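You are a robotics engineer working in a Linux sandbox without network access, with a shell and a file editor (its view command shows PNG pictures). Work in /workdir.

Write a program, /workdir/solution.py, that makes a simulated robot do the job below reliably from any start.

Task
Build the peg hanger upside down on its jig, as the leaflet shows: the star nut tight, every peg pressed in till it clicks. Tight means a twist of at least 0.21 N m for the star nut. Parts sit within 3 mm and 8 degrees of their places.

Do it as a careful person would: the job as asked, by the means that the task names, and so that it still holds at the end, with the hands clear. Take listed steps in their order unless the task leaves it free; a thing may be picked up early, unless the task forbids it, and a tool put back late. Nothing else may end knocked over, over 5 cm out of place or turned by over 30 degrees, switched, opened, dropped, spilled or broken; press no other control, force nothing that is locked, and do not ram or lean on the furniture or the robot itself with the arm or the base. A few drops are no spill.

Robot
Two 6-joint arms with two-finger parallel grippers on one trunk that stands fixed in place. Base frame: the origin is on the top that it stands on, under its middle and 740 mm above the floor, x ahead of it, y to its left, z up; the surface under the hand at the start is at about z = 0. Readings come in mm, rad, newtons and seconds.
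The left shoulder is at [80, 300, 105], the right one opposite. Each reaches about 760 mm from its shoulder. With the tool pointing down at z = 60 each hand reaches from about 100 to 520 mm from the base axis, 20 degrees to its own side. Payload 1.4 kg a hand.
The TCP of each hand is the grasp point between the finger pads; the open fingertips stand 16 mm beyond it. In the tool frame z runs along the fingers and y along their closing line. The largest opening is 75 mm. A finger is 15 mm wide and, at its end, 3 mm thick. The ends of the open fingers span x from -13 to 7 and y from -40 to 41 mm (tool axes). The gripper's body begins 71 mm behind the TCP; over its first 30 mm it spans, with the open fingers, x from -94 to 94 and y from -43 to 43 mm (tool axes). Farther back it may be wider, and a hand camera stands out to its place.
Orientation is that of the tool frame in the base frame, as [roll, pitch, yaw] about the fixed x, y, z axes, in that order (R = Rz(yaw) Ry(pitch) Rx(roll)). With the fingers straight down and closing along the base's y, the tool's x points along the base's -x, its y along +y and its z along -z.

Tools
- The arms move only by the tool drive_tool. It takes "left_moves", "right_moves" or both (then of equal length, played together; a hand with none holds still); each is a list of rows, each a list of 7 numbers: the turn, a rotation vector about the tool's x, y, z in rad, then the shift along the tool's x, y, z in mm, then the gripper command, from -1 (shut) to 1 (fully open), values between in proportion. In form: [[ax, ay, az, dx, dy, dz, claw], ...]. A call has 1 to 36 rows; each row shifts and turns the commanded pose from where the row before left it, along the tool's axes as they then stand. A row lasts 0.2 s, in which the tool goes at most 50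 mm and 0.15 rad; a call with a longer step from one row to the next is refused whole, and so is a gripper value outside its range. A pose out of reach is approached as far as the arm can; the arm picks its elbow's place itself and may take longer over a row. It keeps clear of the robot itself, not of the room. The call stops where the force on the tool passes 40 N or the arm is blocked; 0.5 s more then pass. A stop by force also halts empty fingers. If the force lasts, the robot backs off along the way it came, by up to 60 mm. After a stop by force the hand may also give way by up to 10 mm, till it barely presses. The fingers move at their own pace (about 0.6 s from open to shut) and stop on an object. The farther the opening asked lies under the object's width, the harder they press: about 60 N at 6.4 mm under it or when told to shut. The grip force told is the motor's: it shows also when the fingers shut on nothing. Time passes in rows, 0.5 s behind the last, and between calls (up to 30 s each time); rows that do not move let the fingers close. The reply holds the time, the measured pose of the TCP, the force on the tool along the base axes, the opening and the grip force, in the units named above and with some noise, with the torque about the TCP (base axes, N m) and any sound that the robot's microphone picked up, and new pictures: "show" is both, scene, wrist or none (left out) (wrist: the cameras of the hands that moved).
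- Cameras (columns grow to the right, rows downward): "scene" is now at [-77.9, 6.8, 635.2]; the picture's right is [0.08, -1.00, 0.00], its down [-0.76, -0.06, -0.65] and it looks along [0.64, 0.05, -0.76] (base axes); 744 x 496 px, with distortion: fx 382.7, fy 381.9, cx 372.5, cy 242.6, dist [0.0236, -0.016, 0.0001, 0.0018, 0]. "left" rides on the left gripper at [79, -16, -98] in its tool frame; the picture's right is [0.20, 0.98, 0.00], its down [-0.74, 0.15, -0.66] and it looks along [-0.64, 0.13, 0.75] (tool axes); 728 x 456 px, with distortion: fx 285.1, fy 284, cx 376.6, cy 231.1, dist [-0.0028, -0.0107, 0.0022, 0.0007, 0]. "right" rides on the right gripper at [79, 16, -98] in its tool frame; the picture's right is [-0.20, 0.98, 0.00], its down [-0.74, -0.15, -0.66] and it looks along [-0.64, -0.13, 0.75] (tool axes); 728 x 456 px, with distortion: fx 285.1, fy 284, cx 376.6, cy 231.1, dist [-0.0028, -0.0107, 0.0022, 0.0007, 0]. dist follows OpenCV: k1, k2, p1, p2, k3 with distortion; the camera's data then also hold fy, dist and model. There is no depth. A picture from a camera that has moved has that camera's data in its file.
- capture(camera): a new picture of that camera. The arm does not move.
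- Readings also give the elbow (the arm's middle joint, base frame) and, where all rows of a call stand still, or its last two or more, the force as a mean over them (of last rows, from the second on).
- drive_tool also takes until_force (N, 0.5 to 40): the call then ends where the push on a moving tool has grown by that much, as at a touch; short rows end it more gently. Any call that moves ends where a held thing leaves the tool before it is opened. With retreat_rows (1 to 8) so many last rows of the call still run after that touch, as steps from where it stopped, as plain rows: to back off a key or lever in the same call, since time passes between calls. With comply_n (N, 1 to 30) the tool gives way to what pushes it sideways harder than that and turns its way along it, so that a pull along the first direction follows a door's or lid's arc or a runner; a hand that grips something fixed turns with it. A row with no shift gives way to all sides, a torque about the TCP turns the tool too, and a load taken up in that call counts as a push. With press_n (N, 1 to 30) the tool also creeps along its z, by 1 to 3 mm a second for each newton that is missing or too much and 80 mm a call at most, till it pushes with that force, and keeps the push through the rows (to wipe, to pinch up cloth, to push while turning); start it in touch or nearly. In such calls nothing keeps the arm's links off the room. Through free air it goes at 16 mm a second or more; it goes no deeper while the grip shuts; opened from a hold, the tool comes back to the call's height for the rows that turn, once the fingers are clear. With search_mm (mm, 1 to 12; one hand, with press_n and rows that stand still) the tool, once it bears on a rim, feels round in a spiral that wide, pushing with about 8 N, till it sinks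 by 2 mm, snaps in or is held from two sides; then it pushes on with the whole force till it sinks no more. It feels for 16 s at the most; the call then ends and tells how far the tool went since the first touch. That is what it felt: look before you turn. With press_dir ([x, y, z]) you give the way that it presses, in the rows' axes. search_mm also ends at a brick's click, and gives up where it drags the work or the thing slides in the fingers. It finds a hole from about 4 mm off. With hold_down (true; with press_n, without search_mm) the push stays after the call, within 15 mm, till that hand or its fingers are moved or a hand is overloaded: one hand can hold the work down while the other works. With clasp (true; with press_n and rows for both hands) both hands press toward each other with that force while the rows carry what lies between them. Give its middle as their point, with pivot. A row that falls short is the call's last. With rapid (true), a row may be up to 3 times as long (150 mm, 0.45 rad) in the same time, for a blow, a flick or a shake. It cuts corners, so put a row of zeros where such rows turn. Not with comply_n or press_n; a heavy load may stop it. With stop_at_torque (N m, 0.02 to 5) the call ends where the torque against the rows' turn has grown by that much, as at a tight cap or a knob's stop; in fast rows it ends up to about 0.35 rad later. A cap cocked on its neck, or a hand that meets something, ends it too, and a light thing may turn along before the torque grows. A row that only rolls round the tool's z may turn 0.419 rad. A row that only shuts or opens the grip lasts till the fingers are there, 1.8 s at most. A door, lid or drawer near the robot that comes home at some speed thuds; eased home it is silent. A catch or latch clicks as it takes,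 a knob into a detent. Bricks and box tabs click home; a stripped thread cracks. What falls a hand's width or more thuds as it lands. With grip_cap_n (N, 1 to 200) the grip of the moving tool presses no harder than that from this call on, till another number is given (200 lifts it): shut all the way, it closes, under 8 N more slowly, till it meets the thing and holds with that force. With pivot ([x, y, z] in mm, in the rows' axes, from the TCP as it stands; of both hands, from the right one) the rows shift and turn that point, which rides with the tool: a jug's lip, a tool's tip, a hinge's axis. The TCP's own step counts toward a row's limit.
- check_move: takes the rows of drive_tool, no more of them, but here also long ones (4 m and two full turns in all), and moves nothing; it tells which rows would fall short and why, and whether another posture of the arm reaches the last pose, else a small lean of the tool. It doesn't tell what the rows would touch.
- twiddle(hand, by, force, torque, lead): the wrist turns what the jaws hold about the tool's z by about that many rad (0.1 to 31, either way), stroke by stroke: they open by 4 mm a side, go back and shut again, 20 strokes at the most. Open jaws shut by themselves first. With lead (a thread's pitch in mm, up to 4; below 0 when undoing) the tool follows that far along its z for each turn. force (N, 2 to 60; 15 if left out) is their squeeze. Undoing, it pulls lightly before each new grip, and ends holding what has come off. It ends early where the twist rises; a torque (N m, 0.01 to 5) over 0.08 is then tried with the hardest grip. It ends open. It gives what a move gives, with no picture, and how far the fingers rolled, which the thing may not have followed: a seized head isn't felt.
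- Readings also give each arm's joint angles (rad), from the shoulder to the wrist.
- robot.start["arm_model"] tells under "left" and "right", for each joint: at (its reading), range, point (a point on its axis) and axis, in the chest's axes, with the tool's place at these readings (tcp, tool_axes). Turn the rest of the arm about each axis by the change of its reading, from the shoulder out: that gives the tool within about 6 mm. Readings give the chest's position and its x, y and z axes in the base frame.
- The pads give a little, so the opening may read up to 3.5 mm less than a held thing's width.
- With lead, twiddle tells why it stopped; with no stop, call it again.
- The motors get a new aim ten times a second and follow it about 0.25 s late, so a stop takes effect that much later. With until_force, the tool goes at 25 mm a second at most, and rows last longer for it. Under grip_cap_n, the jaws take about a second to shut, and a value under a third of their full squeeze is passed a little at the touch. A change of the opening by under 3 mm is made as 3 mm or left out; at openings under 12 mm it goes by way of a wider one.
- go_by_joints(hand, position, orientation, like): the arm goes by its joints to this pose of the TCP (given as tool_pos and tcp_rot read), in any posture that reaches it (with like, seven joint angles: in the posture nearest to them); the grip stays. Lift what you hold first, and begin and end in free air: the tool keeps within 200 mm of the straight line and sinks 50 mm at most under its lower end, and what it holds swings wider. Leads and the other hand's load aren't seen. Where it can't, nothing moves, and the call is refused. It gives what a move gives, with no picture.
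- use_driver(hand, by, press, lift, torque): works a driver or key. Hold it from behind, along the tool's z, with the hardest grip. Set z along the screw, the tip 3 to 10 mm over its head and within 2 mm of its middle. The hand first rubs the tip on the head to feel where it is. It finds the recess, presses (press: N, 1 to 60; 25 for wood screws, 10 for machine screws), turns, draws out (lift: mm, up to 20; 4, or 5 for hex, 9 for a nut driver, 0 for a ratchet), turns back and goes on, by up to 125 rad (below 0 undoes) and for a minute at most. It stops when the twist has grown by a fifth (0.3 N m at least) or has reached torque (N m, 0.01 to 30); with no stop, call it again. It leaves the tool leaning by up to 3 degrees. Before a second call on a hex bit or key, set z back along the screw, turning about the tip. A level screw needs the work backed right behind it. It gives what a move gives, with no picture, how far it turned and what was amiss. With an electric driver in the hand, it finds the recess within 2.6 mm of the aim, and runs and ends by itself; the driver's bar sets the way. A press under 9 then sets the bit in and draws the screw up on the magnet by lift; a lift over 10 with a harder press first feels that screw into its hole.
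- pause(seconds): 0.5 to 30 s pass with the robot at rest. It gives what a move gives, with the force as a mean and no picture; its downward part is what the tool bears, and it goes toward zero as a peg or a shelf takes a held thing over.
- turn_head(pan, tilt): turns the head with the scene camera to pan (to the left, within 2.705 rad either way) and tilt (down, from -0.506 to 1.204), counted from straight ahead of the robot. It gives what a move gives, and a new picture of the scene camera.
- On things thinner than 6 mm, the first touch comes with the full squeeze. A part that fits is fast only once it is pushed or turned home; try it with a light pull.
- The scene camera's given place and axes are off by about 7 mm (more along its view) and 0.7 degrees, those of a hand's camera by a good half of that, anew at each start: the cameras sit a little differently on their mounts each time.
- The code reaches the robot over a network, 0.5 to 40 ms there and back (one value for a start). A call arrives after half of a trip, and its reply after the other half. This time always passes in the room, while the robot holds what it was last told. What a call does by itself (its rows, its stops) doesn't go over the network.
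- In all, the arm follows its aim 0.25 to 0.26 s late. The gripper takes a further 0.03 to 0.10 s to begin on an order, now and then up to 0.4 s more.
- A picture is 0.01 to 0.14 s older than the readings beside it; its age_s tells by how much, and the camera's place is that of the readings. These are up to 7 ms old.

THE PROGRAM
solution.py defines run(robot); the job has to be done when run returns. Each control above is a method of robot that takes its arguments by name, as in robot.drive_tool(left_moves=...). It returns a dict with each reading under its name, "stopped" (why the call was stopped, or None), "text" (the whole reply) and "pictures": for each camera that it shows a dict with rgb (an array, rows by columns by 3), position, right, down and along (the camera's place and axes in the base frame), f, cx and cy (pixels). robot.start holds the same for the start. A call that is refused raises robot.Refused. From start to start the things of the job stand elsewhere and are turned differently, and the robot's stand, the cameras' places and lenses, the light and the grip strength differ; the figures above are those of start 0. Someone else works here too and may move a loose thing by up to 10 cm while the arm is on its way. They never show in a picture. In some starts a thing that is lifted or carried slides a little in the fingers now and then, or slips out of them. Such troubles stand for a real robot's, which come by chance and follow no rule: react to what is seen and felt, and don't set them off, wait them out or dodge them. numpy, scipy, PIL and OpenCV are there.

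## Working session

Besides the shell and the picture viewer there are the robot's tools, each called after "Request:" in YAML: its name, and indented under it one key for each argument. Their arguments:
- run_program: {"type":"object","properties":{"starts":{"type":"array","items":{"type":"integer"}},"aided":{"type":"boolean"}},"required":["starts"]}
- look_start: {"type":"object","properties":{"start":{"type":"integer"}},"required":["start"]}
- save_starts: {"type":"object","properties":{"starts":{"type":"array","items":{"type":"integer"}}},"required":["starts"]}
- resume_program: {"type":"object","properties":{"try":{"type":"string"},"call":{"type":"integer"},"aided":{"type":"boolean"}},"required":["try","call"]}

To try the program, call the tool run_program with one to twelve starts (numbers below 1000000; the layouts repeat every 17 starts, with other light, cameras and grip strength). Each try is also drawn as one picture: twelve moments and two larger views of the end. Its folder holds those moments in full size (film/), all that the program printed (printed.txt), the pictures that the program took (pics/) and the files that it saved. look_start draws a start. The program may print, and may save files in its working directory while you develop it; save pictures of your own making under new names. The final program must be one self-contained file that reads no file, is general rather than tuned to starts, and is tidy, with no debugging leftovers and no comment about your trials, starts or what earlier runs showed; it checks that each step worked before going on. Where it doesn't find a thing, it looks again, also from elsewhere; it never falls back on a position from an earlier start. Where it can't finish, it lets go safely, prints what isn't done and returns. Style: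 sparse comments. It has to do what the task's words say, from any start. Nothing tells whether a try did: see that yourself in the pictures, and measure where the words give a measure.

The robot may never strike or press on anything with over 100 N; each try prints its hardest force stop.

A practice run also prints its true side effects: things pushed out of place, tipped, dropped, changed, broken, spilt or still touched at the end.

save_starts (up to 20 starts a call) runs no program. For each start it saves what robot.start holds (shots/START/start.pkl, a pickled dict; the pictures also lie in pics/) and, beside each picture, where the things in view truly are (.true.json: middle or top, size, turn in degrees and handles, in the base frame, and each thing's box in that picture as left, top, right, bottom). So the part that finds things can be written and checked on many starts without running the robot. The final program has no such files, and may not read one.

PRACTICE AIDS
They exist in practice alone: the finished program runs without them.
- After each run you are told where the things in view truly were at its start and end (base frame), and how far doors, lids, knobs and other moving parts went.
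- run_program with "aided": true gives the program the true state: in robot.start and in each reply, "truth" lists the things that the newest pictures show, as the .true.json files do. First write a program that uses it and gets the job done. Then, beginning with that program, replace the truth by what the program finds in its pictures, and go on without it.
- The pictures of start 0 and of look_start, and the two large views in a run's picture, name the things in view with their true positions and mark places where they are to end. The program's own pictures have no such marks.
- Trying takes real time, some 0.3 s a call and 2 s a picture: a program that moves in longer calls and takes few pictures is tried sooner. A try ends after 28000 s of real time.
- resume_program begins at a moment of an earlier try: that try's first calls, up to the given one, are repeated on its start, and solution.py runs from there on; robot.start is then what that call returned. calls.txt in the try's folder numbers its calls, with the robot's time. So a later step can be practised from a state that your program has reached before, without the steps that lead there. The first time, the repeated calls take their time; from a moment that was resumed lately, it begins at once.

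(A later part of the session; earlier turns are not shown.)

```bash
cd /workdir && cat build.sh dev/trace.py dev/e3.py dev/e7.py dev/e8.py dev/vu.py dev/p1.py; ls runs runs/020_start0 runs/018_start0; ls shots
```

```text
#!/bin/bash
# build.sh [experiment.py]
cd /workdir
if [ -n "$1" ]; then cat src/*.py dev/trace.py "$1" > solution.py; else cat src/*.py > solution.py; fi
python -c "compile(open('/workdir/solution.py').read(),'s','exec')"


# ======== development harness (not part of the final program) ========
import pickle, time, os, traceback
np.set_printoptions(suppress=True, linewidth=200, precision=1, floatmode='fixed')
LOG = open('trace.txt', 'w'); LOOKS = []; CALLS = []; T0 = time.time(); NCALL = [0]
def say(*a):
    print(f'[{NCALL[0]}]', *a, file=LOG, flush=True)
def _wrap(cls, name, before=None, after=None):
    f = getattr(cls, name)
    def g(self, *a, **k):
        if before: before(self, *a, **k)
        r = f(self, *a, **k)
        if after: after(self, r, *a, **k)
        return r
    setattr(cls, name, g)
_call = Link.call
def _traced(self, tool, **kw):
    r = _call(self, tool, **kw); NCALL[0] += 1
    CALLS.append((tool, kw, {k: v for k, v in r.items() if k != 'pictures'}))
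    extra = [l for l in r['text'].split('\n') if l and not re.match(r'(left|right)_|t:|chest|head|(left|right) joints', l)]
    if (extra and tool not in ('capture', 'turn_head')) or r['stopped']: say('   ', tool, r['stopped'], extra)
    return r
Link.call = _traced
def _after_look(self, r, arm, *a, **k):
    view, bodies = r
    say(f'look#{len(LOOKS)}', arm.hand[0], 'cam', offset(view.expected, view.T) * [1, 1, 1, 57, 57, 57],
        ' '.join(f"{t.kind[:2]}{'*' if b.held else ''}:{b.support:.2f}/{b.seen:.0f}" for t, b in bodies.items() if b.seen > 8))
    if arm.held in bodies:
        b = bodies[arm.held]; M = arm.mount
        A, B = M @ b.expected, M @ b.T
        say('      hold moved (tool axes)', B[:3, 3] - A[:3, 3], rotvec(B[:3, :3] @ A[:3, :3].T) * 57, 'part at', (inv(self.hub) @ arm.T @ arm.hold)[:3, 3], rotvec((inv(self.hub) @ arm.T @ arm.hold)[:3, :3]) * 57.3)
    LOOKS.append(dict(n=NCALL[0], hand=arm.hand, rgb=view.rgb.astype(np.uint8), K=view.K, dist=view.dist, T=view.T, expected=view.expected, spread=view.spread, hidden=np.packbits(view.hidden),
        bodies=[(t.kind, t.state, b.T, b.expected, b.slack, b.held, b.support, b.seen) for t, b in bodies.items()], mount=arm.mount, gap=arm.gap, hub=self.hub))
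_wrap(Bench, 'look', after=_after_look)
def _after_settle(self, r, goal, tol, point=(0, 0, 0), *a, **k):
    say('   settle', r, 'miss', apply(self.T, point) - apply(goal, point), 'lag', (self.aim - self.reading) * 1000)
_wrap(Arm, 'settle', after=_after_settle)
def _after_track(self, r, goal, *a, **k):
    say('      track miss', apart(goal, self.T) * [1, 1, 1, 57, 57, 57], 'lead', apart(forward(self.hand, self.wanted), forward(self.hand, self.aim))[:3], 'F', np.array(r[self.hand + '_force']))
_wrap(Arm, 'track', after=_after_track)
_wrap(Arm, 'shut', after=lambda s, r, *a, **k: say('   shut', s.gap, r[s.hand + '_grasp_force']))
def _cal(s, r, arm):
    k = Calibration.FIRST[arm.hand]; x = s.calibration.x
    say('calibrated', arm.hand, x[k:k + 6] * 57.3, x[k + 18:k + 24] * [1, 1, 1, 57, 57, 57], 'hub', s.hub[:2, 3], yaw_of(s.hub) * 57.3)
_wrap(Bench, 'calibrate', after=_cal)
_wrap(Bench, 'survey', after=lambda s, r: say('survey', [(t.kind, t.T[:2, 3].round().tolist(), round(yaw_of(t.T) * 57.3)) for t in s.things]))
_wrap(Job, 'pick', before=lambda s, arm, part, g: say('PICK', arm.hand, part.kind, part.T[:3, 3], 'lean', round(g.lean * 57.3), 'at', g.T[:3, 3], 'heading', round(yaw_of(pose(R=g.T[:3, :3] @ FLIP)) * 57.3), f'real {time.time() - T0:.0f}'))
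_init = Trouble.__init__
def _trouble(self, *a): say('TROUBLE', *a); _init(self, *a)
Trouble.__init__ = _trouble
def checkpoint(job, name):
    ix = lambda t: None if t is None else job.things.index(t)
    state = dict(things=[{k: v for k, v in vars(t).items() if k != 'shape'} for t in job.things], cal=vars(job.calibration),
        arms=[dict(aim=a.aim, wanted=a.wanted, claw=a.claw, camera_seat=a.camera_seat, hold=a.hold, held=ix(a.held)) for a in job.arms], n=NCALL[0],
        rest={k: v for k, v in vars(job).items() if isinstance(v, (int, float, str, bool, np.ndarray))})
    pickle.dump(state, open(f'cp_{name}_{NCALL[0]}.pkl', 'wb')); say('CHECKPOINT', name)
def restore(robot, path):
    state = pickle.load(open('/workdir/runs/' + path, 'rb'))
    class Fake: start = {**robot.start, **{k: v for k, v in pickle.load(open('/workdir/shots/0/start.pkl', 'rb')).items() if k not in robot.start or k == 'pictures'}}
    job = Job(Fake); job.link.robot = robot
    for d in state['things']:
        t = Thing(d['kind'], d['T']); vars(t).update(d); job.things.append(t)
    vars(job.calibration).update(state['cal']); vars(job).update(state['rest'])
    for a, d in zip(job.arms, state['arms']):
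        a.wanted = d['aim']; vars(a).update(d); a.held = None if d['held'] is None else job.things[d['held']]
    NCALL[0] = state['n']
    job.link.call('pause', seconds=0.5)
    return job
def status(job, arm, label=''):
    r = job.link.reply; h = arm.hand
    P = inv(job.hub) @ arm.T @ (arm.hold if arm.held else np.eye(4))
    say('  ', label, 't', r['t'], 'at', P[:3, 3], rotvec(P[:3, :3]) * 57.3, 'lag', (arm.aim - arm.reading) * 1000, 'F', r.get(h + '_mean force', r[h + '_force']), 'M', r[h + '_moment'], 'gap', arm.gap)
def run(robot):
    try:
        experiment(robot)
    except Exception:
        say(traceback.format_exc()); print(traceback.format_exc()[-1200:])
    finally:
        pickle.dump(LOOKS, open('looks.pkl', 'wb')); pickle.dump(CALLS, open('calls.pkl', 'wb')); say(f'real {time.time() - T0:.0f}')

def assembly(job, label=''):
    J = job.jig
    say('   ASSEMBLY', label, ' '.join(f"{t.kind[:2]}{(inv(J) @ t.T)[:3, 3]}{wrap(yaw_of(inv(J) @ t.T), np.pi / 2 if t.kind != 'nut' else np.pi / 3) * 57.3:.1f}" for t in job.things if t.state == 'placed'))
def experiment(robot):
    job = Job(robot); job.find_jig()
    for arm in job.arms: job.park(arm)
    job.survey()
    for arm in job.arms[::-1]: job.calibrate(arm)
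    for kind in ['bar'] * 4 + ['disc']:
        arm, grasp, seat = job.fetch(kind); part = arm.held
        T = job.bring_over(arm, seat)
        say('lower', job.lower(arm, T)); status(job, arm)
        job.let_go(arm)
        job.look(arm); say('placed', offset(T, part.T) * [1, 1, 1, 57, 57, 57])
    checkpoint(job, 'disc')
    arm, grasp, seat = job.fetch('nut')
    T = job.bring_over(arm, seat)
    checkpoint(job, 'nut')
def experiment(robot):
    job = restore(robot, '014_start0/cp_stroke11_385.pkl'); arm = job.arms[0]
    job.withdraw(arm, 'nut')
    s = Spanner(job); say('spanner', s.arm.hand, s.lean * 57.3, s.first * 57.3, s.last * 57.3)
    s.get_on()
    if s.screw(.3, 1.2): s.release(); say('snug early')
    job.withdraw(s.arm, 'nut'); job.look(s.arm); assembly(job)
    for bar in job.all('bar'):
        if abs(job.crooked(bar)) > .8 * DEG:
            say('STRAIGHTEN', job.crooked(bar) * 57.3); job.straighten(bar); assembly(job)
    checkpoint(job, 'straight')
    s.get_on(); say('tight', s.screw(.55, -3)); s.square(); s.release(); job.withdraw(s.arm, 'nut'); job.look(s.arm); assembly(job)
    checkpoint(job, 'tight')
DEBUG = None
def experiment(robot):
    global DEBUG
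    job = restore(robot, '018_start0/cp_held_607.pkl'); arm = job.arms[1]
    job.link.call('turn_head', pan=.2, tilt=.95)
    def pics(force):
        job.link.call('capture', camera=arm.hand); job.link.call('capture', camera='scene')
    seat = min(job.seats('yellow'), key=lambda s: norm(s[0][:2, 3] - [259, 115]))
    for n, kind in enumerate(('yellow', 'yellow', 'yellow', 'yellow', 'red')):
        DEBUG = pics if n in (0, 4) else None
        if n: arm, grasp, seat = job.fetch(kind)
        part = arm.held
        T = job.bring_over(arm, seat); status(job, arm, 'over')
        point = apply(arm.hold, UP * -STEM)
        for depth, gain in ((.5, .5), (3, .2), (5.5, 0)):
            arm.track(job.tool_for(arm, T, STEM - depth), gain, upward=0)
        say('dab', job.height(arm, T))
        say('click', job.press(arm, T), job.height(arm, T)); status(job, arm, 'pressed')
        job.let_go(arm); job.look(arm); assembly(job)
        say('placed', offset(T, part.T) * [1, 1, 1, 57, 57, 57])
    checkpoint(job, 'five')
import pickle,time,json,sys,glob,os
for f in sorted(glob.glob('/workdir/src/*.py')): exec(compile(open(f).read(),f,'exec'))
np.set_printoptions(suppress=True, linewidth=170, precision=2)
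def load(run): return pickle.load(open(f'/workdir/runs/{run}/log.pkl','rb'))
def shot(s): return pickle.load(open(f'/workdir/shots/{s}/start.pkl','rb'))
def truth(s):
    T={}
    for f in glob.glob(f'/workdir/shots/{s}/pics/*.true.json'):
        for t in json.load(open(f))['things']: T[(t['name'],tuple(t['centre']))]=t
    return list(T.values())
def draw(view,bodies,sc=3,box=None,rot=True,blockers=(),gamma=.75):
    im=cv2.resize((255*(view.rgb/255)**gamma).astype(np.uint8)[...,::-1],None,fx=sc,fy=sc,interpolation=cv2.INTER_CUBIC)
    pts=[]
    if len(bodies): solids=solids_seen(view,[*bodies,*blockers])
    for b in bodies:
        idx=visible_edges(view,b,solids)[0]
        uv=view.pixels(apply(b.in_camera(view),b.shape.points[idx])); pts.append(uv)
        for u,v in (uv+.5)*sc-.5: cv2.circle(im,(int(u*16),int(v*16)),14,(255,0,255),-1,cv2.LINE_AA,4)
    if box is not None:
        p=np.vstack([pts[i] for i in box])
        if len(p):
            lo=np.maximum(p.min(0)-15,0)*sc; hi=(p.max(0)+15)*sc
            im=im[int(lo[1]):int(hi[1]),int(lo[0]):int(hi[0])]
    return im[::-1,::-1].copy() if rot else im
def mont(ims,out,cols,W=None):
    if W: ims=[cv2.resize(i,None,fx=min(W/i.shape[1],W*.75/i.shape[0]),fy=min(W/i.shape[1],W*.75/i.shape[0]),interpolation=cv2.INTER_AREA) for i in ims]
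    H=max(i.shape[0] for i in ims); W=max(i.shape[1] for i in ims)
    ims=[cv2.copyMakeBorder(i,0,H-i.shape[0],0,W-i.shape[1],0) for i in ims]
    while len(ims)%cols: ims.append(np.zeros_like(ims[0]))
    cv2.imwrite(out,np.vstack([np.hstack(ims[i:i+cols]) for i in range(0,len(ims),cols)]))
def looks(run): return pickle.load(open(f'/workdir/runs/{run}/looks.pkl','rb'))
def unpack(L):
    v=View.__new__(View); v.rgb=L['rgb'].astype(np.float32); v.K=L['K']; v.dist=L['dist']; v.T=L['T']; v.expected=L['expected']; v.spread=L['spread']
    v.size=np.array(v.rgb.shape[1::-1]); v.hidden=np.unpackbits(L['hidden'])[:v.rgb.shape[0]*v.rgb.shape[1]].reshape(v.rgb.shape[:2])>0; v.maps={}
    B=[]
    for kind,state,T,exp,slack,held,sup,seen in L['bodies']:
        b=Body(SHAPES[kind],T,slack,held); b.expected=exp; b.kind=kind; b.state=state; B.append(b)
    return v,B
def around(v,B,X,half,sc=5,marks=True):
    u,w=v.project(np.array(X,float)[None])[0]
    im=draw(v,B if marks else [],sc,rot=False)
    x0,y0=int(max(u-half,0)*sc),int(max(w-half*.75,0)*sc)
    return im[y0:y0+int(1.5*half*sc),x0:x0+int(2*half*sc)][::-1,::-1].copy()
exec(open('/workdir/dev/vu.py').read())
HUBS={0:(320,50,45),1:(320,50,45),2:(320,150,45),3:(316,-241,45),4:(318,55,45),5:(315,-55,45),6:(320,50,45),7:(315,-50,45),8:(312,48,45),9:(320,150,45),10:(325,50,45),11:(320,50,45),12:(312,-48,45),13:(322,50,45),14:(325,50,45),15:(332,92,0),16:(397,163,0)}
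LEAF={0:(234,77,-2),1:(236,-109,-1),2:(227,-86,4),3:(227,102,-2),4:(240,-82,-1),5:(232,45,-8),6:(243,34,4),7:(245,52,0),8:(213,-133,9),9:(228,26,-9),10:(247,-11,0),11:(250,-79,1),12:(253,122,0),13:(240,55,2),14:(256,111,-2),15:(227,-13,-50),16:(242,-98,-42)}
def layout(s):
    x,y,a=HUBS[s]; H=upright(x,y,0,a*DEG); lx,ly,la=LEAF[s]
    things=[Thing('hub',H,'fixed'),Thing('jig',H,'fixed'),Thing('leaflet',upright(x,y,0,la*DEG)@upright(lx,ly),'fixed')]
    for t in truth(s):
        n=t['name']; T=upright(*t['centre'][:2],0,t['yaw']*DEG)
        if n=='hanger arm': things.append(Thing('bar',T@upright(-62,0)))
        elif n=='lock disc': things.append(Thing('disc',T))
        elif n=='star nut': things.append(Thing('nut',T))
        elif n=='peg stand': things.append(Thing('stand',T,'fixed'))
        elif n.endswith('peg'): things.append(Thing(n.split()[-2],shifted(T,UP*15)))
    return H,things
def seats_of(H,kind):
    half=upright(0,0,0,np.pi)
    if kind=='bar': return [[H@Q@upright(PIN_AT,0,PLATE_Z)] for Q in QUARTERS]
    if kind in SOCKET_AT: return [[H@Q@upright(PIN_AT+SOCKET_AT[kind],0,PLATE_Z+SOCKET_TOP)@x for x in (np.eye(4),half)] for Q in QUARTERS]
    z=PLATE_Z+BAR_TOP+{'disc':0,'nut':DISC_TOP,'green':DISC_TOP+NUT_TOP}[kind]
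    return [[H@upright(0,0,z,a*DEG) for a in range(0,360,90 if kind=='green' else 30)]]
class R: pass
if __name__=='__main__':
  for s in map(int,sys.argv[1:]):
    r=R(); r.start=shot(s); link=Link(r); cal=Calibration(); cal.x[[3,27]]=-2.3*DEG
    arms=[Arm(link,cal,h) for h in HANDS]; H,things=layout(s); out=[]; t0=time.time()
    for kind in ('bar','disc','nut','yellow','red','green'):
        seats=seats_of(H,kind); o=[]
        while parts:=[t for t in things if t.kind==kind and t.state=='loose']:
            cost,(part,j,arm,g)=plan_step(arms,parts,seats,[t for t in things if t not in parts])
            o.append(f'{arm.hand[0].upper()}{g.lean/DEG:.0f}'+('s' if g.width==16 and kind!='bar' else '') if arm else f'--({cost:.0f})')
            part.T=seats.pop(j)[0]; part.state='placed'
        out.append(kind[0]+':'+' '.join(o))
    print(s,' | '.join(out),round(time.time()-t0),flush=True)
runs:
002_start16
003_start0
004_start0
005_start0
006_start0
007_start0
008_start0
009_start0
010_start0
011_start0
012_start0
013_start0
014_start0
015_start0
016_start0
017_start0
018_start0
019_start0
020_start0

runs/018_start0:
calls.pkl
calls.txt
cp_held_607.pkl
film
film.png
looks.pkl
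pics
printed.txt
solution.py
trace.txt

runs/020_start0:
calls.pkl
calls.txt
cp_five_824.pkl
film
film.png
looks.pkl
pics
printed.txt
solution.py
trace.txt
0
1
10
11
12
13
14
15
16
2
3
4
5
6
7
8
9
```

View /workdir/start0/pics/000_scene.png

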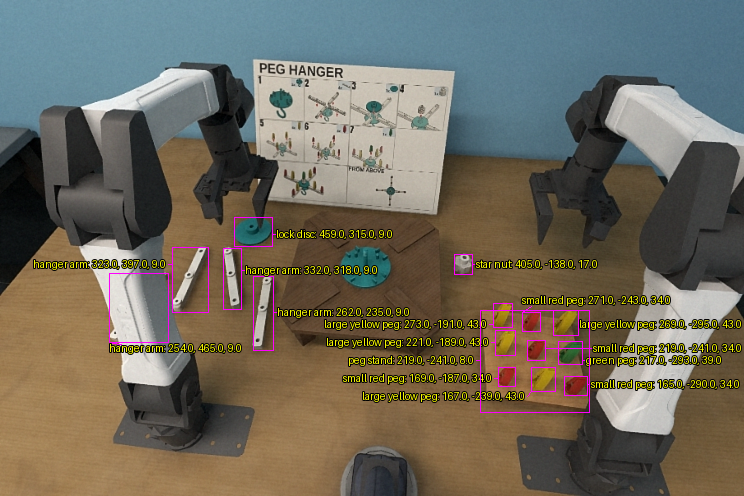

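```bash
cd /workdir && cat dev/e5.py dev/e6.py; grep -l search_mm runs/*/solution.py; egrep -v "track miss|look#|settle|hold moved" runs/014_start0/trace.txt | head -40; cat runs/020_start0/printed.txt | tail -30
```

```text
def experiment(robot):
    job = restore(robot, '014_start0/cp_near_445.pkl'); arm = job.arms[0]; nut = job.all('nut')[0]
    radial = np.arctan2(*(nut.T[:3, 3] - BASE[arm.hand])[1::-1])
    def tool(heading, up=0): return shifted(pose(nut.T[:3, 3]) @ Grasp((0, 0, 12), heading, 20 * DEG, 32).T, UP * up)
    def start(): return radial + 60 * DEG + wrap(yaw_of(nut.T) + 30 * DEG - radial - 60 * DEG + 20 * DEG, 60 * DEG) - 20 * DEG
    a = start(); done = 0
    for n in range(4):
        arm.settle(tool(a), .7); arm.shut()
        for k in range(3, 121, 3):
            r = arm.track(tool(a - k * DEG, -.5), 0, upward=0)
            say('    ', n, k, apart(tool(a - k * DEG), arm.T) * [1, 1, 1, 57, 57, 57], r['left_moment'], arm.gap)
            if r['left_moment'][2] > .3 and not done: checkpoint(job, 'snug'); done = 1
            if r['left_moment'][2] > 1.2 or 'crack' in r['text']: done = 2; break
        arm.open(50)
        if done == 2: break
        arm.follow([inverse(arm.hand, tool(a - k * 10 * DEG)) for k in range(11, 0, -1)], 16); arm.track(tool(a), .5)
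        job.look(arm); assembly(job, n); a = start()
    job.look(arm); assembly(job, n)
def experiment(robot):
    link = Link(robot); arm = Arm(link, Calibration(), 'right'); rows = []
    arm.shut()
    def rec(tag):
        r = link.call('pause', seconds=1.0); rows.append((tag, arm.aim.copy(), arm.reading, r))
        say(tag, 'z', arm.T[2, 3], 'lag', (arm.aim - arm.reading) * 1000, 'F', r['right_force'], r.get('right_mean force'), 'M', r['right_moment'])
    for lean, x in ((5, 380), (30, 470)):
        def at(z, dy=0): return pose((x, -330 + dy, z), pointing(0, lean * DEG))
        arm.slide(at(60), 20); arm.slide(at(32), 8); rec('free')
        for z in (22, 16, 12, 8, 4, 0, -4, -8, -14, -20):
            arm.play([inverse('right', at(z))]); rec('down')
            if link.reply['right_force'][2] > 24: break
        for dy in (5, 10, 0, -8, 0):
            arm.play([inverse('right', at(z, dy))]); rec('side')
        for z in range(z + 6, 30, 8):
            arm.play([inverse('right', at(z))]); rec('up')
        arm.slide(at(80), 20)
    pickle.dump(rows, open('rows.pkl', 'wb'))
    def tour():
        for p in ((380, -330, 150), (300, -150, 150), (300, -450, 150), (380, -330, 150)):
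            arm.slide(pose(p, pointing(0, 20 * DEG)), 30); say('tour', apart(forward('right', arm.aim), forward('right', arm.reading)) * [1, 1, 1, 57, 57, 57])
    tour()
    arm.slide(pose((380, -330, 40), pointing(0, 20 * DEG)), 30)
    arm.play(arm.steps(arm.straight(pose((380, -330, -20), pointing(0, 20 * DEG))), 5), until_force=12); say(link.reply['text'])
    tour()
    r = link.reply; arm.aim = arm.wanted = arm.reading
    r = link.call('go_by_joints', hand='right', position=r['right_tool_pos'], orientation=r['right_tcp_rot']); say(r['text'])
    tour()
runs/012_start0/solution.py
[210]    ASSEMBLY  hu[-0.0 -0.0 -0.1]-0.1 ba[ 0.4 27.0 93.7]-0.0 ba[  0.2 -26.3  93.6]0.2 ba[27.1 -0.0 93.5]-0.2 di[ -0.4  -0.5 107.5]-40.1 ba[-27.2   0.2  93.8]0.1
[212]    ASSEMBLY  hu[-0.1  0.0 -0.1]-0.1 ba[ 0.3 27.0 93.8]-0.0 ba[  0.2 -26.3  93.6]0.2 ba[27.1 -0.0 93.5]-0.2 di[ -0.5  -0.4 107.5]-40.1 ba[-27.2   0.2  93.8]0.1
[217]    in t 234.8 at [  1.1   0.3 134.2] [  0.1  -0.2 -19.9] lag [ 1.1  0.9  2.4 -3.9 -0.8 -2.8] F [1.9, 1.7, 0.9] M [-0.03, 0.02, 0.0] gap 31.8
[219] lowered 8.568372620761451
[219]    low t 236.2 at [  0.4   0.6 132.8] [  0.2  -0.4 -19.9] lag [  1.5   8.8  13.9 -17.4  -2.9  -3.4] F [1.6, 1.8, 5.2] M [-0.2, 0.22, 0.04] gap 31.9
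[222]    ASSEMBLY  hu[-0.1  0.0 -0.1]-0.1 ba[-0.8 27.0 93.7]-0.3 ba[ -0.5 -27.0  93.7]0.4 ba[26.6 -0.2 93.4]-0.1 di[  0.0  -0.2 107.6]-40.1 nu[  0.7   0.2 132.3]-21.1 ba[-27.2   0.2  93.8]0.1
[222] CHECKPOINT nut_on
[226]    ASSEMBLY  hu[-0.3 -0.2 -0.1]0.2 ba[-0.8 27.0 93.7]-0.3 ba[ -0.5 -27.2  93.7]0.2 ba[26.3 -0.8 93.5]-0.1 di[  0.2  -0.7 107.6]-40.0 nu[  0.1  -1.3 132.0]-20.5 ba[-26.8  -0.0  93.8]-0.2
[226] start 36.9440451645072
[231]    shut 32.5 59.6
[233]      2 [-0.4 -0.4 -0.6  0.0 -0.2  0.4] [-0.02, 0.06, 0.08] [-5.5, 5.5, -0.2] 32.5
[235]      4 [-0.9 -0.0 -0.9 -0.3  0.1  0.2] [0.01, -0.09, 0.14] [-6.9, 3.1, 0.0] 32.5
[237]      6 [-2.0 -0.0 -0.7 -0.1  0.3 -0.1] [0.07, -0.04, 0.13] [2.4, -3.1, 2.9] 32.5
[241]    ASSEMBLY 0 hu[ 0.1 -0.2 -0.1]-3.5 ba[ 2.1 26.8 93.9]-0.0 ba[ -1.9 -27.1  93.6]0.1 ba[26.7 -2.2 93.6]-2.0 di[  0.3  -1.1 107.6]-40.0 nu[  1.2  -1.3 131.7]-19.4 ba[-27.0   1.8  93.7]0.1
[247]    shut 31.8 59.7
[249]      2 [-0.6 -0.1 -0.8 -0.2  0.0  0.2] [-0.03, -0.03, 0.15] [-6.3, 4.5, -0.1] 31.8
[251]      4 [-1.9 -0.9 -1.1 -0.0  0.2 -0.1] [-0.02, -0.02, 0.12] [-6.7, 4.7, -0.3] 31.8
[253]      6 [-2.3 -0.1 -1.0  0.0  0.7 -0.2] [0.01, -0.12, 0.1] [-4.8, 1.4, 0.0] 31.8
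[257]    ASSEMBLY 1 hu[ 0.0 -0.1 -0.1]-3.7 ba[ 2.1 26.9 93.9]-0.2 ba[ -2.1 -27.2  93.6]0.1 ba[26.9 -2.4 93.6]-1.8 di[  0.3  -0.9 107.6]-40.0 nu[  1.4  -1.2 131.2]-19.9 ba[-27.0   2.1  93.7]0.1
[258]    shut 31.6 60.0
[260]      2 [ 0.1 -1.0 -0.5  0.1  0.2  0.4] [-0.05, 0.03, 0.09] [-0.1, -2.2, 0.5] 31.6
[262]      4 [-1.3 -1.4 -1.0 -0.1  0.2 -0.3] [-0.03, -0.01, 0.12] [-3.8, 1.4, -0.1] 31.6
[264]      6 [-2.3 -0.6 -0.6 -0.0  0.5 -0.2] [0.13, 0.04, 0.12] [5.6, -6.1, 5.1] 31.6
[268]    ASSEMBLY 2 hu[ 0.1 -0.3 -0.1]-3.5 ba[ 2.1 26.7 94.0]-0.3 ba[ -2.0 -27.1  93.6]0.1 ba[27.0 -2.4 93.6]-2.1 di[  0.5  -0.9 107.6]-40.0 nu[  1.3  -1.5 130.8]-20.4 ba[-27.0   1.8  93.7]-0.0
[269]    shut 32.5 60.2
[271]      2 [ 0.0 -0.9  0.2 -0.2 -0.0  0.2] [-0.03, 0.13, 0.1] [1.7, -1.2, 2.6] 32.5
[273]      4 [-2.0 -1.6 -0.1 -0.3  0.1 -0.1] [0.01, 0.09, 0.1] [-5.5, 3.9, 0.0] 32.5
[275]      6 [-2.9 -0.3  0.4 -0.2  0.6  0.1] [0.06, -0.13, 0.11] [0.2, -2.2, -0.1] 32.5
[279]    ASSEMBLY 3 hu[ 0.3 -0.2 -0.0]-3.5 ba[ 2.4 26.8 94.0]-0.2 ba[ -1.8 -27.0  93.7]0.1 ba[27.1 -2.3 93.7]-2.1 di[  0.8  -0.7 107.7]-40.0 nu[  1.7  -1.4 130.4]-20.0 ba[-26.5   2.1  93.7]0.4
[279] CHECKPOINT stroke3
[282]    shut 31.9 60.0
[284]      2 [-0.8 -0.3 -0.0 -0.1  0.1 -0.0] [0.27, 0.18, 0.11] [4.8, -7.1, 5.6] 31.9
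[286]      4 [-1.7 -0.8 -0.5  0.0  0.2 -0.3] [0.1, -0.06, 0.13] [-4.9, 1.9, 0.9] 31.9
[288]      6 [-2.3 -0.3 -0.3 -0.0  0.5  0.1] [0.04, -0.08, 0.12] [-4.7, 0.9, 0.5] 31.9
[292]    ASSEMBLY 4 hu[-0.0 -0.2 -0.0]-3.7 ba[ 2.1 26.7 94.1]-0.4 ba[ -2.2 -27.0  93.7]0.1 ba[27.0 -2.5 93.7]-2.3 di[  0.4  -0.6 107.7]-40.0 nu[  1.4  -1.4 130.0]-19.8 ba[-27.1   2.1  93.8]0.1
[294]    shut 31.8 60.1
[296]      2 [-0.1 -0.9 -0.3  0.2  0.0  0.2] [0.02, 0.13, 0.07] [0.2, -0.5, 2.1] 31.8
[298]      4 [-1.5 -1.0 -0.6 -0.1  0.1  0.3] [0.02, 0.02, 0.11] [-1.7, 0.1, -0.4] 31.8
[300]      6 [-2.4 -0.2 -0.5 -0.3  0.7 -0.4] [-0.04, -0.11, 0.02] [-8.4, 5.1, -0.3] 31.8
[304]    ASSEMBLY 5 hu[-0.1 -0.3 -0.1]-3.4 ba[ 1.9 26.5 94.0]-0.4 ba[ -2.1 -27.0  93.7]0.1 ba[27.0 -2.5 93.7]-2.4 di[  0.6  -0.7 107.7]-40.0 nu[  1.2  -1.4 129.5]-19.9 ba[-27.1   1.8  93.7]-0.1
```

```bash
cd /workdir && egrep -v "track miss|look#|settle|hold moved|twist" runs/017_start0/trace.txt | cut -c1-260 | head -60; sed -n 1,60p runs/020_start0/trace.txt | cut -c1-220
```

```text
[387] spanner left 15.00110492089126 17.527364481698307 -102.48147488543177
[398]    shut 32.4 60.3
[403]    ASSEMBLY 0 hu[ 0.1 -0.1 -0.0]-3.7 ba[ 2.5 27.1 94.1]-1.4 ba[ -2.1 -26.5  93.7]0.1 ba[26.7 -2.2 93.7]-3.0 di[  0.8  -0.7 107.7]-40.0 nu[ -0.9  -1.2 126.7]1.7 ba[-26.9   2.0  93.8]-0.0
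[407]    shut 31.9 59.6
[412]    ASSEMBLY 1 hu[ 0.4 -0.2 -0.1]-3.8 ba[ 2.8 26.6 94.1]-1.3 ba[ -1.9 -26.7  93.7]0.2 ba[26.9 -2.4 93.7]-2.9 di[  1.1  -0.9 107.6]-40.0 nu[ -0.7  -1.5 126.1]4.3 ba[-26.7   1.9  93.8]0.0
[416]    shut 31.9 60.1
[426]    ASSEMBLY 2 hu[ 0.3 -0.1 -0.0]-3.8 ba[ 2.8 26.6 94.1]-1.5 ba[ -2.0 -26.7  93.7]0.1 ba[26.8 -2.4 93.8]-2.9 di[  0.9  -0.7 107.7]-40.0 nu[ -0.9  -1.5 125.7]2.1 ba[-26.7   2.0  93.8]-0.1
[428]    ASSEMBLY  hu[-0.1 -0.1 -0.0]-3.9 ba[ 2.4 26.7 94.2]-1.6 ba[ -2.3 -26.7  93.8]-0.1 ba[26.6 -2.3 93.8]-3.2 di[  0.7  -0.7 107.7]-40.0 nu[ -1.1  -1.2 125.4]2.2 ba[-26.8   2.2  93.9]-0.1
[428] STRAIGHTEN 2.2794787596835833
[447]    ASSEMBLY  hu[ 0.5 -0.3 -0.1]-4.8 ba[ 2.2 26.8 94.0]-5.6 ba[ -2.3 -26.7  93.8]-0.1 ba[26.3 -2.4 93.8]-2.9 di[  0.7  -0.8 107.7]-40.0 nu[  0.2  -2.2 126.3]2.6 ba[-27.0   2.1  93.9]0.1
[447] STRAIGHTEN 4.744468119732672
[465]    ASSEMBLY  hu[ 0.5 -0.3 -0.1]-4.8 ba[ 2.2 26.8 94.0]-5.6 ba[ -1.6 -26.6  93.8]-3.8 ba[26.3 -2.4 93.8]-2.9 di[  0.7  -0.8 107.7]-40.0 nu[  0.2  -2.2 126.3]2.6 ba[-27.0   2.1  93.9]0.1
[465] STRAIGHTEN 1.897970146468555
[485]    ASSEMBLY  hu[ 0.5 -0.3 -0.1]-4.8 ba[ 2.2 26.8 94.0]-5.6 ba[ -1.6 -26.6  93.8]-3.8 ba[26.5 -1.5 93.8]-5.0 di[  0.6  -0.4 107.7]-40.0 nu[  0.2  -2.2 126.3]2.6 ba[-27.0   2.1  93.9]0.1
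[485] STRAIGHTEN 4.921483089273194
[498]    ASSEMBLY  hu[-0.3 -0.5 -0.0]-3.3 ba[ 1.9 26.8 94.0]-5.6 ba[ -1.8 -26.3  93.8]-3.9 ba[26.5 -1.5 93.8]-5.0 di[  0.7  -0.6 107.8]-40.0 nu[  0.5   0.2 126.7]-1.9 ba[-26.5   1.9  93.9]-3.9
[498] CHECKPOINT straight
[515]    shut 32.2 59.4
[524]    ASSEMBLY 0 hu[ 0.2 -0.0 -0.0]-3.7 ba[ 2.1 27.1 94.0]-5.9 ba[ -2.0 -26.5  93.8]-3.8 ba[26.5 -1.6 93.8]-4.9 di[  0.8  -0.5 107.7]-40.0 nu[ -0.7  -1.0 125.5]3.5 ba[-26.4   2.2  93.9]-3.9
[528]    shut 31.9 58.8
[538]    ASSEMBLY 1 hu[ 0.2  0.0 -0.0]-3.8 ba[ 2.1 26.9 94.0]-5.9 ba[ -1.8 -26.5  93.7]-3.8 ba[26.6 -1.6 93.8]-4.9 di[  1.0  -0.4 107.6]-40.0 nu[ -0.9  -1.2 124.9]4.1 ba[-26.3   2.3  93.9]-3.9
[542]    shut 31.6 60.3
[552]    ASSEMBLY 2 hu[ 0.2 -0.0 -0.0]-4.0 ba[ 2.2 26.8 94.1]-5.9 ba[ -1.8 -26.5  93.8]-4.1 ba[26.5 -1.8 93.9]-4.8 di[  1.0  -0.6 107.7]-40.0 nu[ -0.9  -1.4 124.5]1.8 ba[-26.3   2.2  93.9]-3.9
[560]    shut 32.2 59.6
[568] tight True
[570]    ASSEMBLY square hu[ 0.0  0.0 -0.0]-3.9 ba[ 2.2 26.7 94.0]-6.2 ba[ -2.1 -26.7  93.8]-4.7 ba[26.4 -2.0 93.9]-5.4 di[  0.9  -0.5 107.7]-39.9 nu[  0.5  -1.9 124.4]0.7 ba[-26.4   2.4  93.9]-4.3
[573]    ASSEMBLY square hu[ 0.5 -0.2 -0.0]0.3 ba[ 0.7 26.8 94.0]-2.1 ba[  0.1 -27.1  93.8]-0.2 ba[27.0 -0.3 94.0]-1.3 di[  1.4  -0.7 107.7]-35.5 nu[  1.0  -2.2 124.4]4.8 ba[-25.9   0.1  93.9]-0.0
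[576]    ASSEMBLY square hu[ 0.7 -0.3 -0.0]0.8 ba[ 0.6 26.8 93.9]-1.6 ba[  0.4 -27.1  93.8]0.3 ba[27.1  0.0 93.9]-0.7 di[  1.5  -0.8 107.7]-34.9 nu[  1.3  -2.3 124.3]6.1 ba[-25.8  -0.2  93.9]0.6
[580]    ASSEMBLY  hu[ 0.9 -0.3 -0.0]-0.2 ba[ 0.7 26.8 93.9]-1.7 ba[  0.7 -27.0  93.8]0.2 ba[27.1 -0.1 93.9]-0.8 di[  1.6  -0.8 107.6]-34.9 nu[  1.1  -1.9 124.1]5.6 ba[-25.7  -0.1  93.9]0.4
[580] CHECKPOINT tight
[580] real 719
[611] look#0 r cam [ 0.1 -1.9  0.5  0.2  0.1 -0.5] hu:0.72/94 ji:0.82/106 ba:0.86/261 ba:0.86/117 ba:0.80/121 di:0.77/120 nu:0.77/168 ba:0.86/29 ye*:0.62/73
[611]       hold moved (tool axes) [ 0.1 -0.0 -0.0] [-0.3  0.2 -0.4] part at [  1.0  87.0 154.6] [ -1.1  -0.1 -91.2]
[613]       track miss [ 0.1 -1.1 -0.2 -0.1 -0.1 -0.1] lead [0.2 0.3 1.6] F [ 4.7 11.9  4.2]
[614]       track miss [-0.3  0.1 -0.9 -0.0  0.0  0.1] lead [0.1 0.9 1.6] F [2.7 6.8 4.1]
[615]       track miss [-0.6 -0.3 -0.4 -0.0  0.1  0.1] lead [0.3 0.8 2.1] F [1.0 3.3 0.8]
[616] look#1 r cam [-0.9 -0.6  0.6  0.1 -0.0 -0.2] hu:0.75/103 ji:0.78/96 ba:0.85/274 ba:0.84/95 ba:0.82/88 di:0.77/130 nu:0.76/176 ba:0.85/68 ye*:0.54/81
[616]       hold moved (tool axes) [-0.0 -0.0  0.0] [-0.0  0.2  0.2] part at [  2.0  88.6 124.9] [ -0.1   0.3 -92.3]
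[617]       track miss [-0.6 -0.1  0.7 -0.1  0.3 -0.1] lead [0.7 1.0 2.3] F [4.1 7.7 3.2]
[618]       track miss [ 0.4  0.0 -0.2 -0.0  0.2 -0.2] lead [1.2 1.1 1.7] F [0.8 1.6 1.1]
[618]    settle True miss [ 0.2  0.0 -0.2] lag [  1.2  -6.8   5.7 -11.1  -5.0   0.4]
[618]    over t 755.4 at [  2.5  89.5 124.3] [  0.1   0.2 -92.4] lag [  1.2  -6.8   5.7 -11.1  -5.0   0.4] F [0.8, 1.6, 1.1] M [-0.03, 0.03, -0.01] gap 13.0
[619]       track miss [ 1.1 -0.1  0.5  0.1  0.2 -0.2] lead [1.0 1.1 1.6] F [ 4.7 11.4  4.7]
[620]       track miss [-0.6  0.6  2.1  0.3 -0.2 -0.1] lead [0.8 1.1 1.6] F [5.6 9.8 5.9]
[621]       track miss [-0.2  0.5  3.8  0.5 -0.2 -0.1] lead [0.8 1.1 1.5] F [-0.3 -0.3  0.4]
[621] dab 8.28060215357317
[622]       press 4 [1.2, 2.5, 4.2] [ 0.2  0.3  7.4  0.2  0.0 -0.0]
[625]       press 7 [1.3, 5.7, 10.5] [-0.7  0.2  5.8 -0.0  0.2  0.0]
[628]       press 10 [-1.4, -4.1, 5.2] [-1.0 -0.1  3.5 -0.4  0.3  0.2]
[631]       press 13 [2.6, 2.4, 15.5] [-0.6 -0.4  2.3 -0.1  0.1  0.1]
[634]       press 16 [-2.2, -5.6, 11.2] [-0.6 -2.2  0.7 -0.5  0.3 -0.1]
[637]     drive_tool None ['heard: snap']
[637]       press 19 [1.3, -0.3, 17.3] [-2.6 -1.7 -3.5 -0.9  0.3  0.2]
[640] click True -0.3892112646168471
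[640]    pressed t 765.1 at [  2.5  90.5 111.2] [  0.3  -0.1 -92.3] lag [-1.5  1.6 -4.6  5.2  0.5  3.0] F [-2.2, -3.8, -1.7] M [0.08, 0.01, 0.02] gap 13.0
[643] look#2 r cam [ 0.3 -0.7  0.3  0.1 -0.1 -0.1] hu:0.63/45 ji:0.82/87 ye:0.78/122 ba:0.82/154 ba:0.86/111 ba:0.82/120 di:0.77/108 nu:0.77/148
[643]    ASSEMBLY  hu[ 0.3 -0.2  0.1]-0.1 ye[  2.4  89.8 111.7]0.9 ba[ 0.4 26.3 94.0]-2.1 ba[  0.4 -27.0  93.8]-0.1 ba[26.9 -0.4 94.1]-1.1 di[  1.5  -0.9 107.5]-34.9 nu[  0.7  -0.8 125.5]6.1 ba[-25.9   0.2  94.0]0.5
[643] placed [-0.2  0.2 -0.0 -0.4 -0.3  2.7]
[643] PICK right yellow [ 231.9 -188.6   15.2] lean 20 at [ 0.0  3.0 31.4] heading -90 real 51
[646] look#3 r cam [ 0.8 -0.2 -0.8  0.3  0.3  0.0] hu:0.69/38 ji:0.71/98 st:0.79/50 ye:0.76/79 ye:0.82/74 ye:0.80/74 re:0.81/83 re:0.68/88 re:0.69/86 re:0.82/18 gr:0.81/94 ba:0.75/131 di:0.80/26 ba:0.77/93
[648] look#4 r cam [ 0.2 -0.1  0.1  0.0  0.0  0.0] hu:0.74/36 ji:0.71/79 st:0.78/52 ye:0.76/100 ye:0.81/79 ye:0.81/101 re:0.81/97 re:0.69/95 re:0.67/108 re:0.78/36 gr:0.81/113 ba:0.75/130 di:0.66/16 ba:0.78/39
[650]       track miss [-0.4  0.2  0.6  0.0  0.2 -0.1] lead [ 0.0  0.2 -1.0] F [2.0 4.3 2.0]
[651]       track miss [ 0.5  0.3 -0.2  0.2 -0.2  0.3] lead [ 0.3  0.1 -1.4] F [0.4 2.2 1.5]
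[652]       track miss [-0.8 -0.4 -0.3  0.0 -0.1  0.1] lead [ 0.0 -0.0 -1.3] F [-2.6 -2.2 -1.0]
[653]       track miss [-1.1 -0.3 -0.8  0.0  0.1  0.1] lead [ 0.7  0.3 -1.0] F [-0.3 -0.5 -0.1]
[654]       track miss [-0.4 -0.2 -0.8  0.0  0.0 -0.0] lead [ 1.6  0.6 -0.4] F [-1.7 -0.7 -1.9]
[654]    settle True miss [-0.4 -0.2 -0.8] lag [-0.6  6.5 -5.4 -3.2 -2.5 -1.2]
[655]    shut 13.0 60.3
[658] look#5 r cam [ 0.1  0.2  0.4  0.0 -0.2  0.1] hu:0.69/23 ji:0.73/62 st:0.79/53 ye:0.77/162 re:0.77/113 re:0.66/108 re:0.63/124 re:0.81/52 gr:0.74/128 ba:0.67/128 ye*:0.70/68
[658]       hold moved (tool axes) [ 0.7 -0.3 -0.2] [-0.5 -0.7 -0.5] part at [-242.1  -97.1   58.3] [ 0.0 -0.0 44.5]
[660] look#6 r cam [-1.1  0.6 -0.9 -0.0 -0.1  0.0] hu:0.55/38 ji:0.74/104 ye:0.78/20 ba:0.82/48 ba:0.86/245 ba:0.84/125 di:0.80/86 nu:0.78/164 ye*:0.60/74
[660]       hold moved (tool axes) [ 0.1  0.2 -0.2] [-0.3 -0.3 -0.1] part at [ -2.0 -91.7 156.9] [-0.4 -0.4 89.9]
[662]       track miss [-0.0 -0.6 -1.5 -0.3  0.4  0.0] lead [0.1 0.0 1.5] F [2.3 1.9 1.4]
[663]       track miss [-0.2 -0.2 -0.3  0.1  0.0  0.0] lead [0.1 0.4 2.2] F [3.5 2.1 1.8]
[664]       track miss [ 0.5  1.0  1.5  0.1 -0.2  0.1] lead [0.3 0.5 2.3] F [2.8 0.7 0.0]
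[665] look#7 r cam [-0.6  0.1  0.0 -0.0 -0.0 -0.1] hu:0.66/66 ji:0.65/97 ba:0.91/28 ba:0.83/264 ba:0.84/128 di:0.76/138 nu:0.76/176 ye*:0.60/76
[665]       hold moved (tool axes) [ 0.1  0.1 -0.4] [ 0.0 -0.5 -0.2] part at [  0.8 -89.4 126.9] [-0.9 -0.7 90.5]
[666]       track miss [-0.7 -0.2  1.3  0.2 -0.3  0.0] lead [-0.1 -0.0  1.3] F [-2.1 -2.6 -1.2]
[667]       track miss [-0.4 -0.2  0.4 -0.2  0.0  0.0] lead [0.5 0.1 0.3] F [-5.8 -4.9 -2.5]
[667]    settle True miss [-0.4 -0.3  0.4] lag [-0.8 -1.7  3.5 -6.2 -0.4 -1.7]
[667]    over t 792.3 at [ -0.8 -89.5 124.8] [-0.1 -0.0 90.1] lag [-0.8 -1.7  3.5 -6.2 -0.4 -1.7] F [-5.8, -4.9, -2.5] M [0.07, -0.06, -0.04] gap 13.0
[668]       track miss [ 0.1  0.6  1.8 -0.0 -0.0  0.1] lead [0.7 0.2 0.3] F [1.8 2.2 2.6]
[669]       track miss [ 0.4  0.6  1.3 -0.1  0.1  0.0] lead [0.6 0.1 0.2] F [2.3 1.6 2.9]
[670]       track miss [ 0.2  0.4  4.0  0.3 -0.3  0.0] lead [0.6 0.1 0.2] F [6.9 6.4 6.7]
[670] dab 8.549228255850082
[671]       press 4 [-5.2, -5.2, -1.3] [ 0.1  0.3  7.3 -0.2  0.1  0.1]
[672]       press 7 [-5.6, -4.1, 2.0] [-0.3  0.4  4.9 -0.3  0.2  0.1]
[673]       press 10 [2.5, 3.0, 12.9] [-0.5  0.6  3.5 -0.4  0.2  0.1]
[674]       press 13 [2.0, 1.8, 14.0] [-0.4 -0.1  2.9 -0.2 -0.0  0.0]
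[675]     drive_tool None ['heard: snap']
[675]       press 16 [-3.9, -4.6, 10.0] [-1.6  0.4 -1.7 -0.6  0.4  0.3]
```

```bash
cd /workdir && grep -n -i "left the tool\|slip\|slid" runs/*/trace.txt runs/*/printed.txt | cut -c1-260; ls runs/005_start0 runs/007_start0 | head -30
```

```text
runs/007_start0/trace.txt:11:[32]     drive_tool stopped in row 4 (left hand): the held thing left the tool; the commanded pose is now the measured one ['stopped in row 4 (left hand): the held thing left the tool; the commanded pose is now the measured one']
runs/005_start0:
calls.txt
film
film.png
log.pkl
pics
printed.txt
solution.py

runs/007_start0:
calls.pkl
calls.txt
cp_over_114.pkl
cp_over_160.pkl
cp_over_57.pkl
film
film.png
looks.pkl
pics
printed.txt
solution.py
trace.txt
```

```bash
cd /workdir && sed -n 1,30p runs/007_start0/trace.txt | cut -c1-240; sed -n 28,36p runs/007_start0/calls.txt | cut -c1-200; cat runs/007_start0/printed.txt | tail -5; grep -c "" runs/*/calls.txt
```

```text
[4] survey [('hub', [322.0, 53.0], 44), ('jig', [322.0, 53.0], 44), ('leaflet', [560.0, 122.0], -2), ('stand', [216.0, -236.0], 88), ('yellow', [267.0, -290.0], 88), ('yellow', [165.0, -234.0], 88), ('yellow', [270.0, -186.0], 88), ('yellow
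[11] calibrated left [-0.3 -0.1  0.1 -2.7  0.2 -0.7] [-2.6 -2.8  5.1  0.4 -0.1  0.2] hub [330.9  48.6] 44.966065903740564
[14] look#0 l cam [ 1.6 -1.7 -1.6 -0.1 -0.5 -0.4] ba:0.85/285 ba:0.85/207 di:0.81/127 ba:0.83/235
[17] look#1 l cam [-0.1  0.7 -0.1 -0.2 -0.2 -0.2] hu:0.75/224 ji:0.73/159 ba:0.86/180 ba:0.86/148 ba:0.86/159 di:0.80/18 ba:0.82/100
[17] PICK left bar [399.7 397.8  -0.0] lean 10 at [38.0 -0.0 18.5] heading 180 real 24
[20] look#2 l cam [-0.7  0.0 -0.2  0.1 -0.1 -0.2] ba:0.85/150 ba:0.85/196 ba:0.87/60 di:0.82/131 ba:0.85/122
[22] look#3 l cam [-0.3  0.0 -0.1  0.0 -0.1 -0.1] ba:0.78/176 ba:0.86/237 ba:0.87/65 di:0.84/132 ba:0.86/167
[24]    settle True miss [-0.3 -0.2 -0.4] lag [-0.3  7.7 -5.3 -2.9 -1.8  2.0]
[30]    settle False miss [0.6 0.0 1.1] lag [ 0.0  7.1 -3.8  5.6  0.1  2.2]
[31]    shut 15.1 59.8
[32]     drive_tool stopped in row 4 (left hand): the held thing left the tool; the commanded pose is now the measured one ['stopped in row 4 (left hand): the held thing left the tool; the commanded pose is now the measured one']
[32] TROUBLE the left arm was stopped on its way
[32] PICK left bar [288.4 292.9  -0.1] lean 15 at [33.5  0.0 18.8] heading 0 real 36
[35] look#4 l cam [-1.1  0.2 -0.3  0.2 -0.1 -0.5] ji:0.75/39 ba:0.84/94 ba:0.75/83 di:0.79/100 ba:0.87/186 ba*:0.05/241
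[35]       hold moved (tool axes) [0.5 0.0 0.1] [ 0.2 -1.0  0.4] part at [210.3 176.7  87.7] [ -6.9   2.2 159.2]
[37] look#5 l cam [-0.3  0.2 -0.0 -0.0 -0.1 -0.2] ba:0.83/32 ba:0.88/117 di:0.85/50 ba:0.87/167 ba*:0.20/206
[37]       hold moved (tool axes) [ 0.9 -0.9  1.6] [-0.2  1.9 -0.3] part at [207.7 175.8  40.6] [ -6.8   2.0 158.9]
[40]    settle True miss [-0.1 -0.2 -0.0] lag [ 2.7 -2.1 -7.0  5.2 -4.1  1.1]
[43]    settle True miss [0.1 0.2 0.5] lag [ 2.4 -5.3 -1.6 -0.4 -5.9  1.9]
[44]    shut 15.1 59.9
[46] look#6 l cam [ 0.0 -0.2  0.0  0.1  0.0 -0.0] ba:0.87/131 di:0.87/105 ba:0.86/171 ba*:0.86/163
[46]       hold moved (tool axes) [ 1.5 -0.0 -0.8] [ 0.3  0.3 -0.3] part at [140.6 204.4  43.1] [ -0.3   0.1 -20.5]
[48] look#7 l cam [ 1.2 -0.3  0.3  0.1  0.1  0.4] hu:0.71/284 ji:0.75/107 st:0.83/33 ye:0.73/45 ye:0.78/57 ye:0.78/60 re:0.41/36 re:0.78/28 gr:0.66/18 nu:0.90/21 ba*:0.87/160
[48]       hold moved (tool axes) [ 0.1 -0.0 -0.1] [-0.1  0.0  0.1] part at [  1.6 -25.5 140.2] [  0.7  -1.0 -89.9]
[51] look#8 l cam [-0.0  0.1  0.1 -0.0  0.1  0.1] hu:0.67/349 ji:0.82/103 st:0.82/16 ye:0.83/24 ye:0.84/58 ye:0.78/40 re:0.36/34 re:0.81/12 ba*:0.87/149
[51]       hold moved (tool axes) [-0.0 -0.0  0.0] [ 0.0  0.0 -0.0] part at [ -0.9 -25.9 105.9] [  0.6   0.3 -90.0]
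[56]    settle False miss [-0.1  0.1 -0.1] lag [ 0.8 -5.6  5.8 -4.7 -3.0 -4.4]
[57] look#9 l cam [ 0.3 -0.1  0.3  0.1  0.0 -0.0] hu:0.66/346 ji:0.83/102 st:0.82/16 ye:0.73/32 ye:0.83/55 ye:0.38/48 re:0.40/28 re:0.86/14 ba*:0.86/155
[57]       hold moved (tool axes) [0.0 0.0 0.0] [ 0.1 -0.0  0.0] part at [  0.3 -26.8 107.2] [  0.3  -0.1 -90.0]
[57] CHECKPOINT over
28 40.8 s drive_tool
29 41.8 s drive_tool
30 42.7 s drive_tool
31 43.9 s drive_tool
32 45.1 s drive_tool
33 46.6 s drive_tool
34 48.3 s drive_tool
35 48.4 s capture
36 49.8 s drive_tool
  File "solution.py", line 1053, in plan_step
    kind = parts[0].kind
           ~~~~~^^^
IndexError: list index out of range

runs/003_start0/calls.txt:24
runs/004_start0/calls.txt:84
runs/005_start0/calls.txt:69
runs/006_start0/calls.txt:22
runs/007_start0/calls.txt:173
runs/008_start0/calls.txt:122
runs/009_start0/calls.txt:231
runs/010_start0/calls.txt:208
runs/011_start0/calls.txt:240
runs/012_start0/calls.txt:243
runs/013_start0/calls.txt:214
runs/014_start0/calls.txt:445
runs/015_start0/calls.txt:590
runs/016_start0/calls.txt:108
runs/017_start0/calls.txt:580
runs/018_start0/calls.txt:735
runs/019_start0/calls.txt:710
runs/020_start0/calls.txt:824
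```

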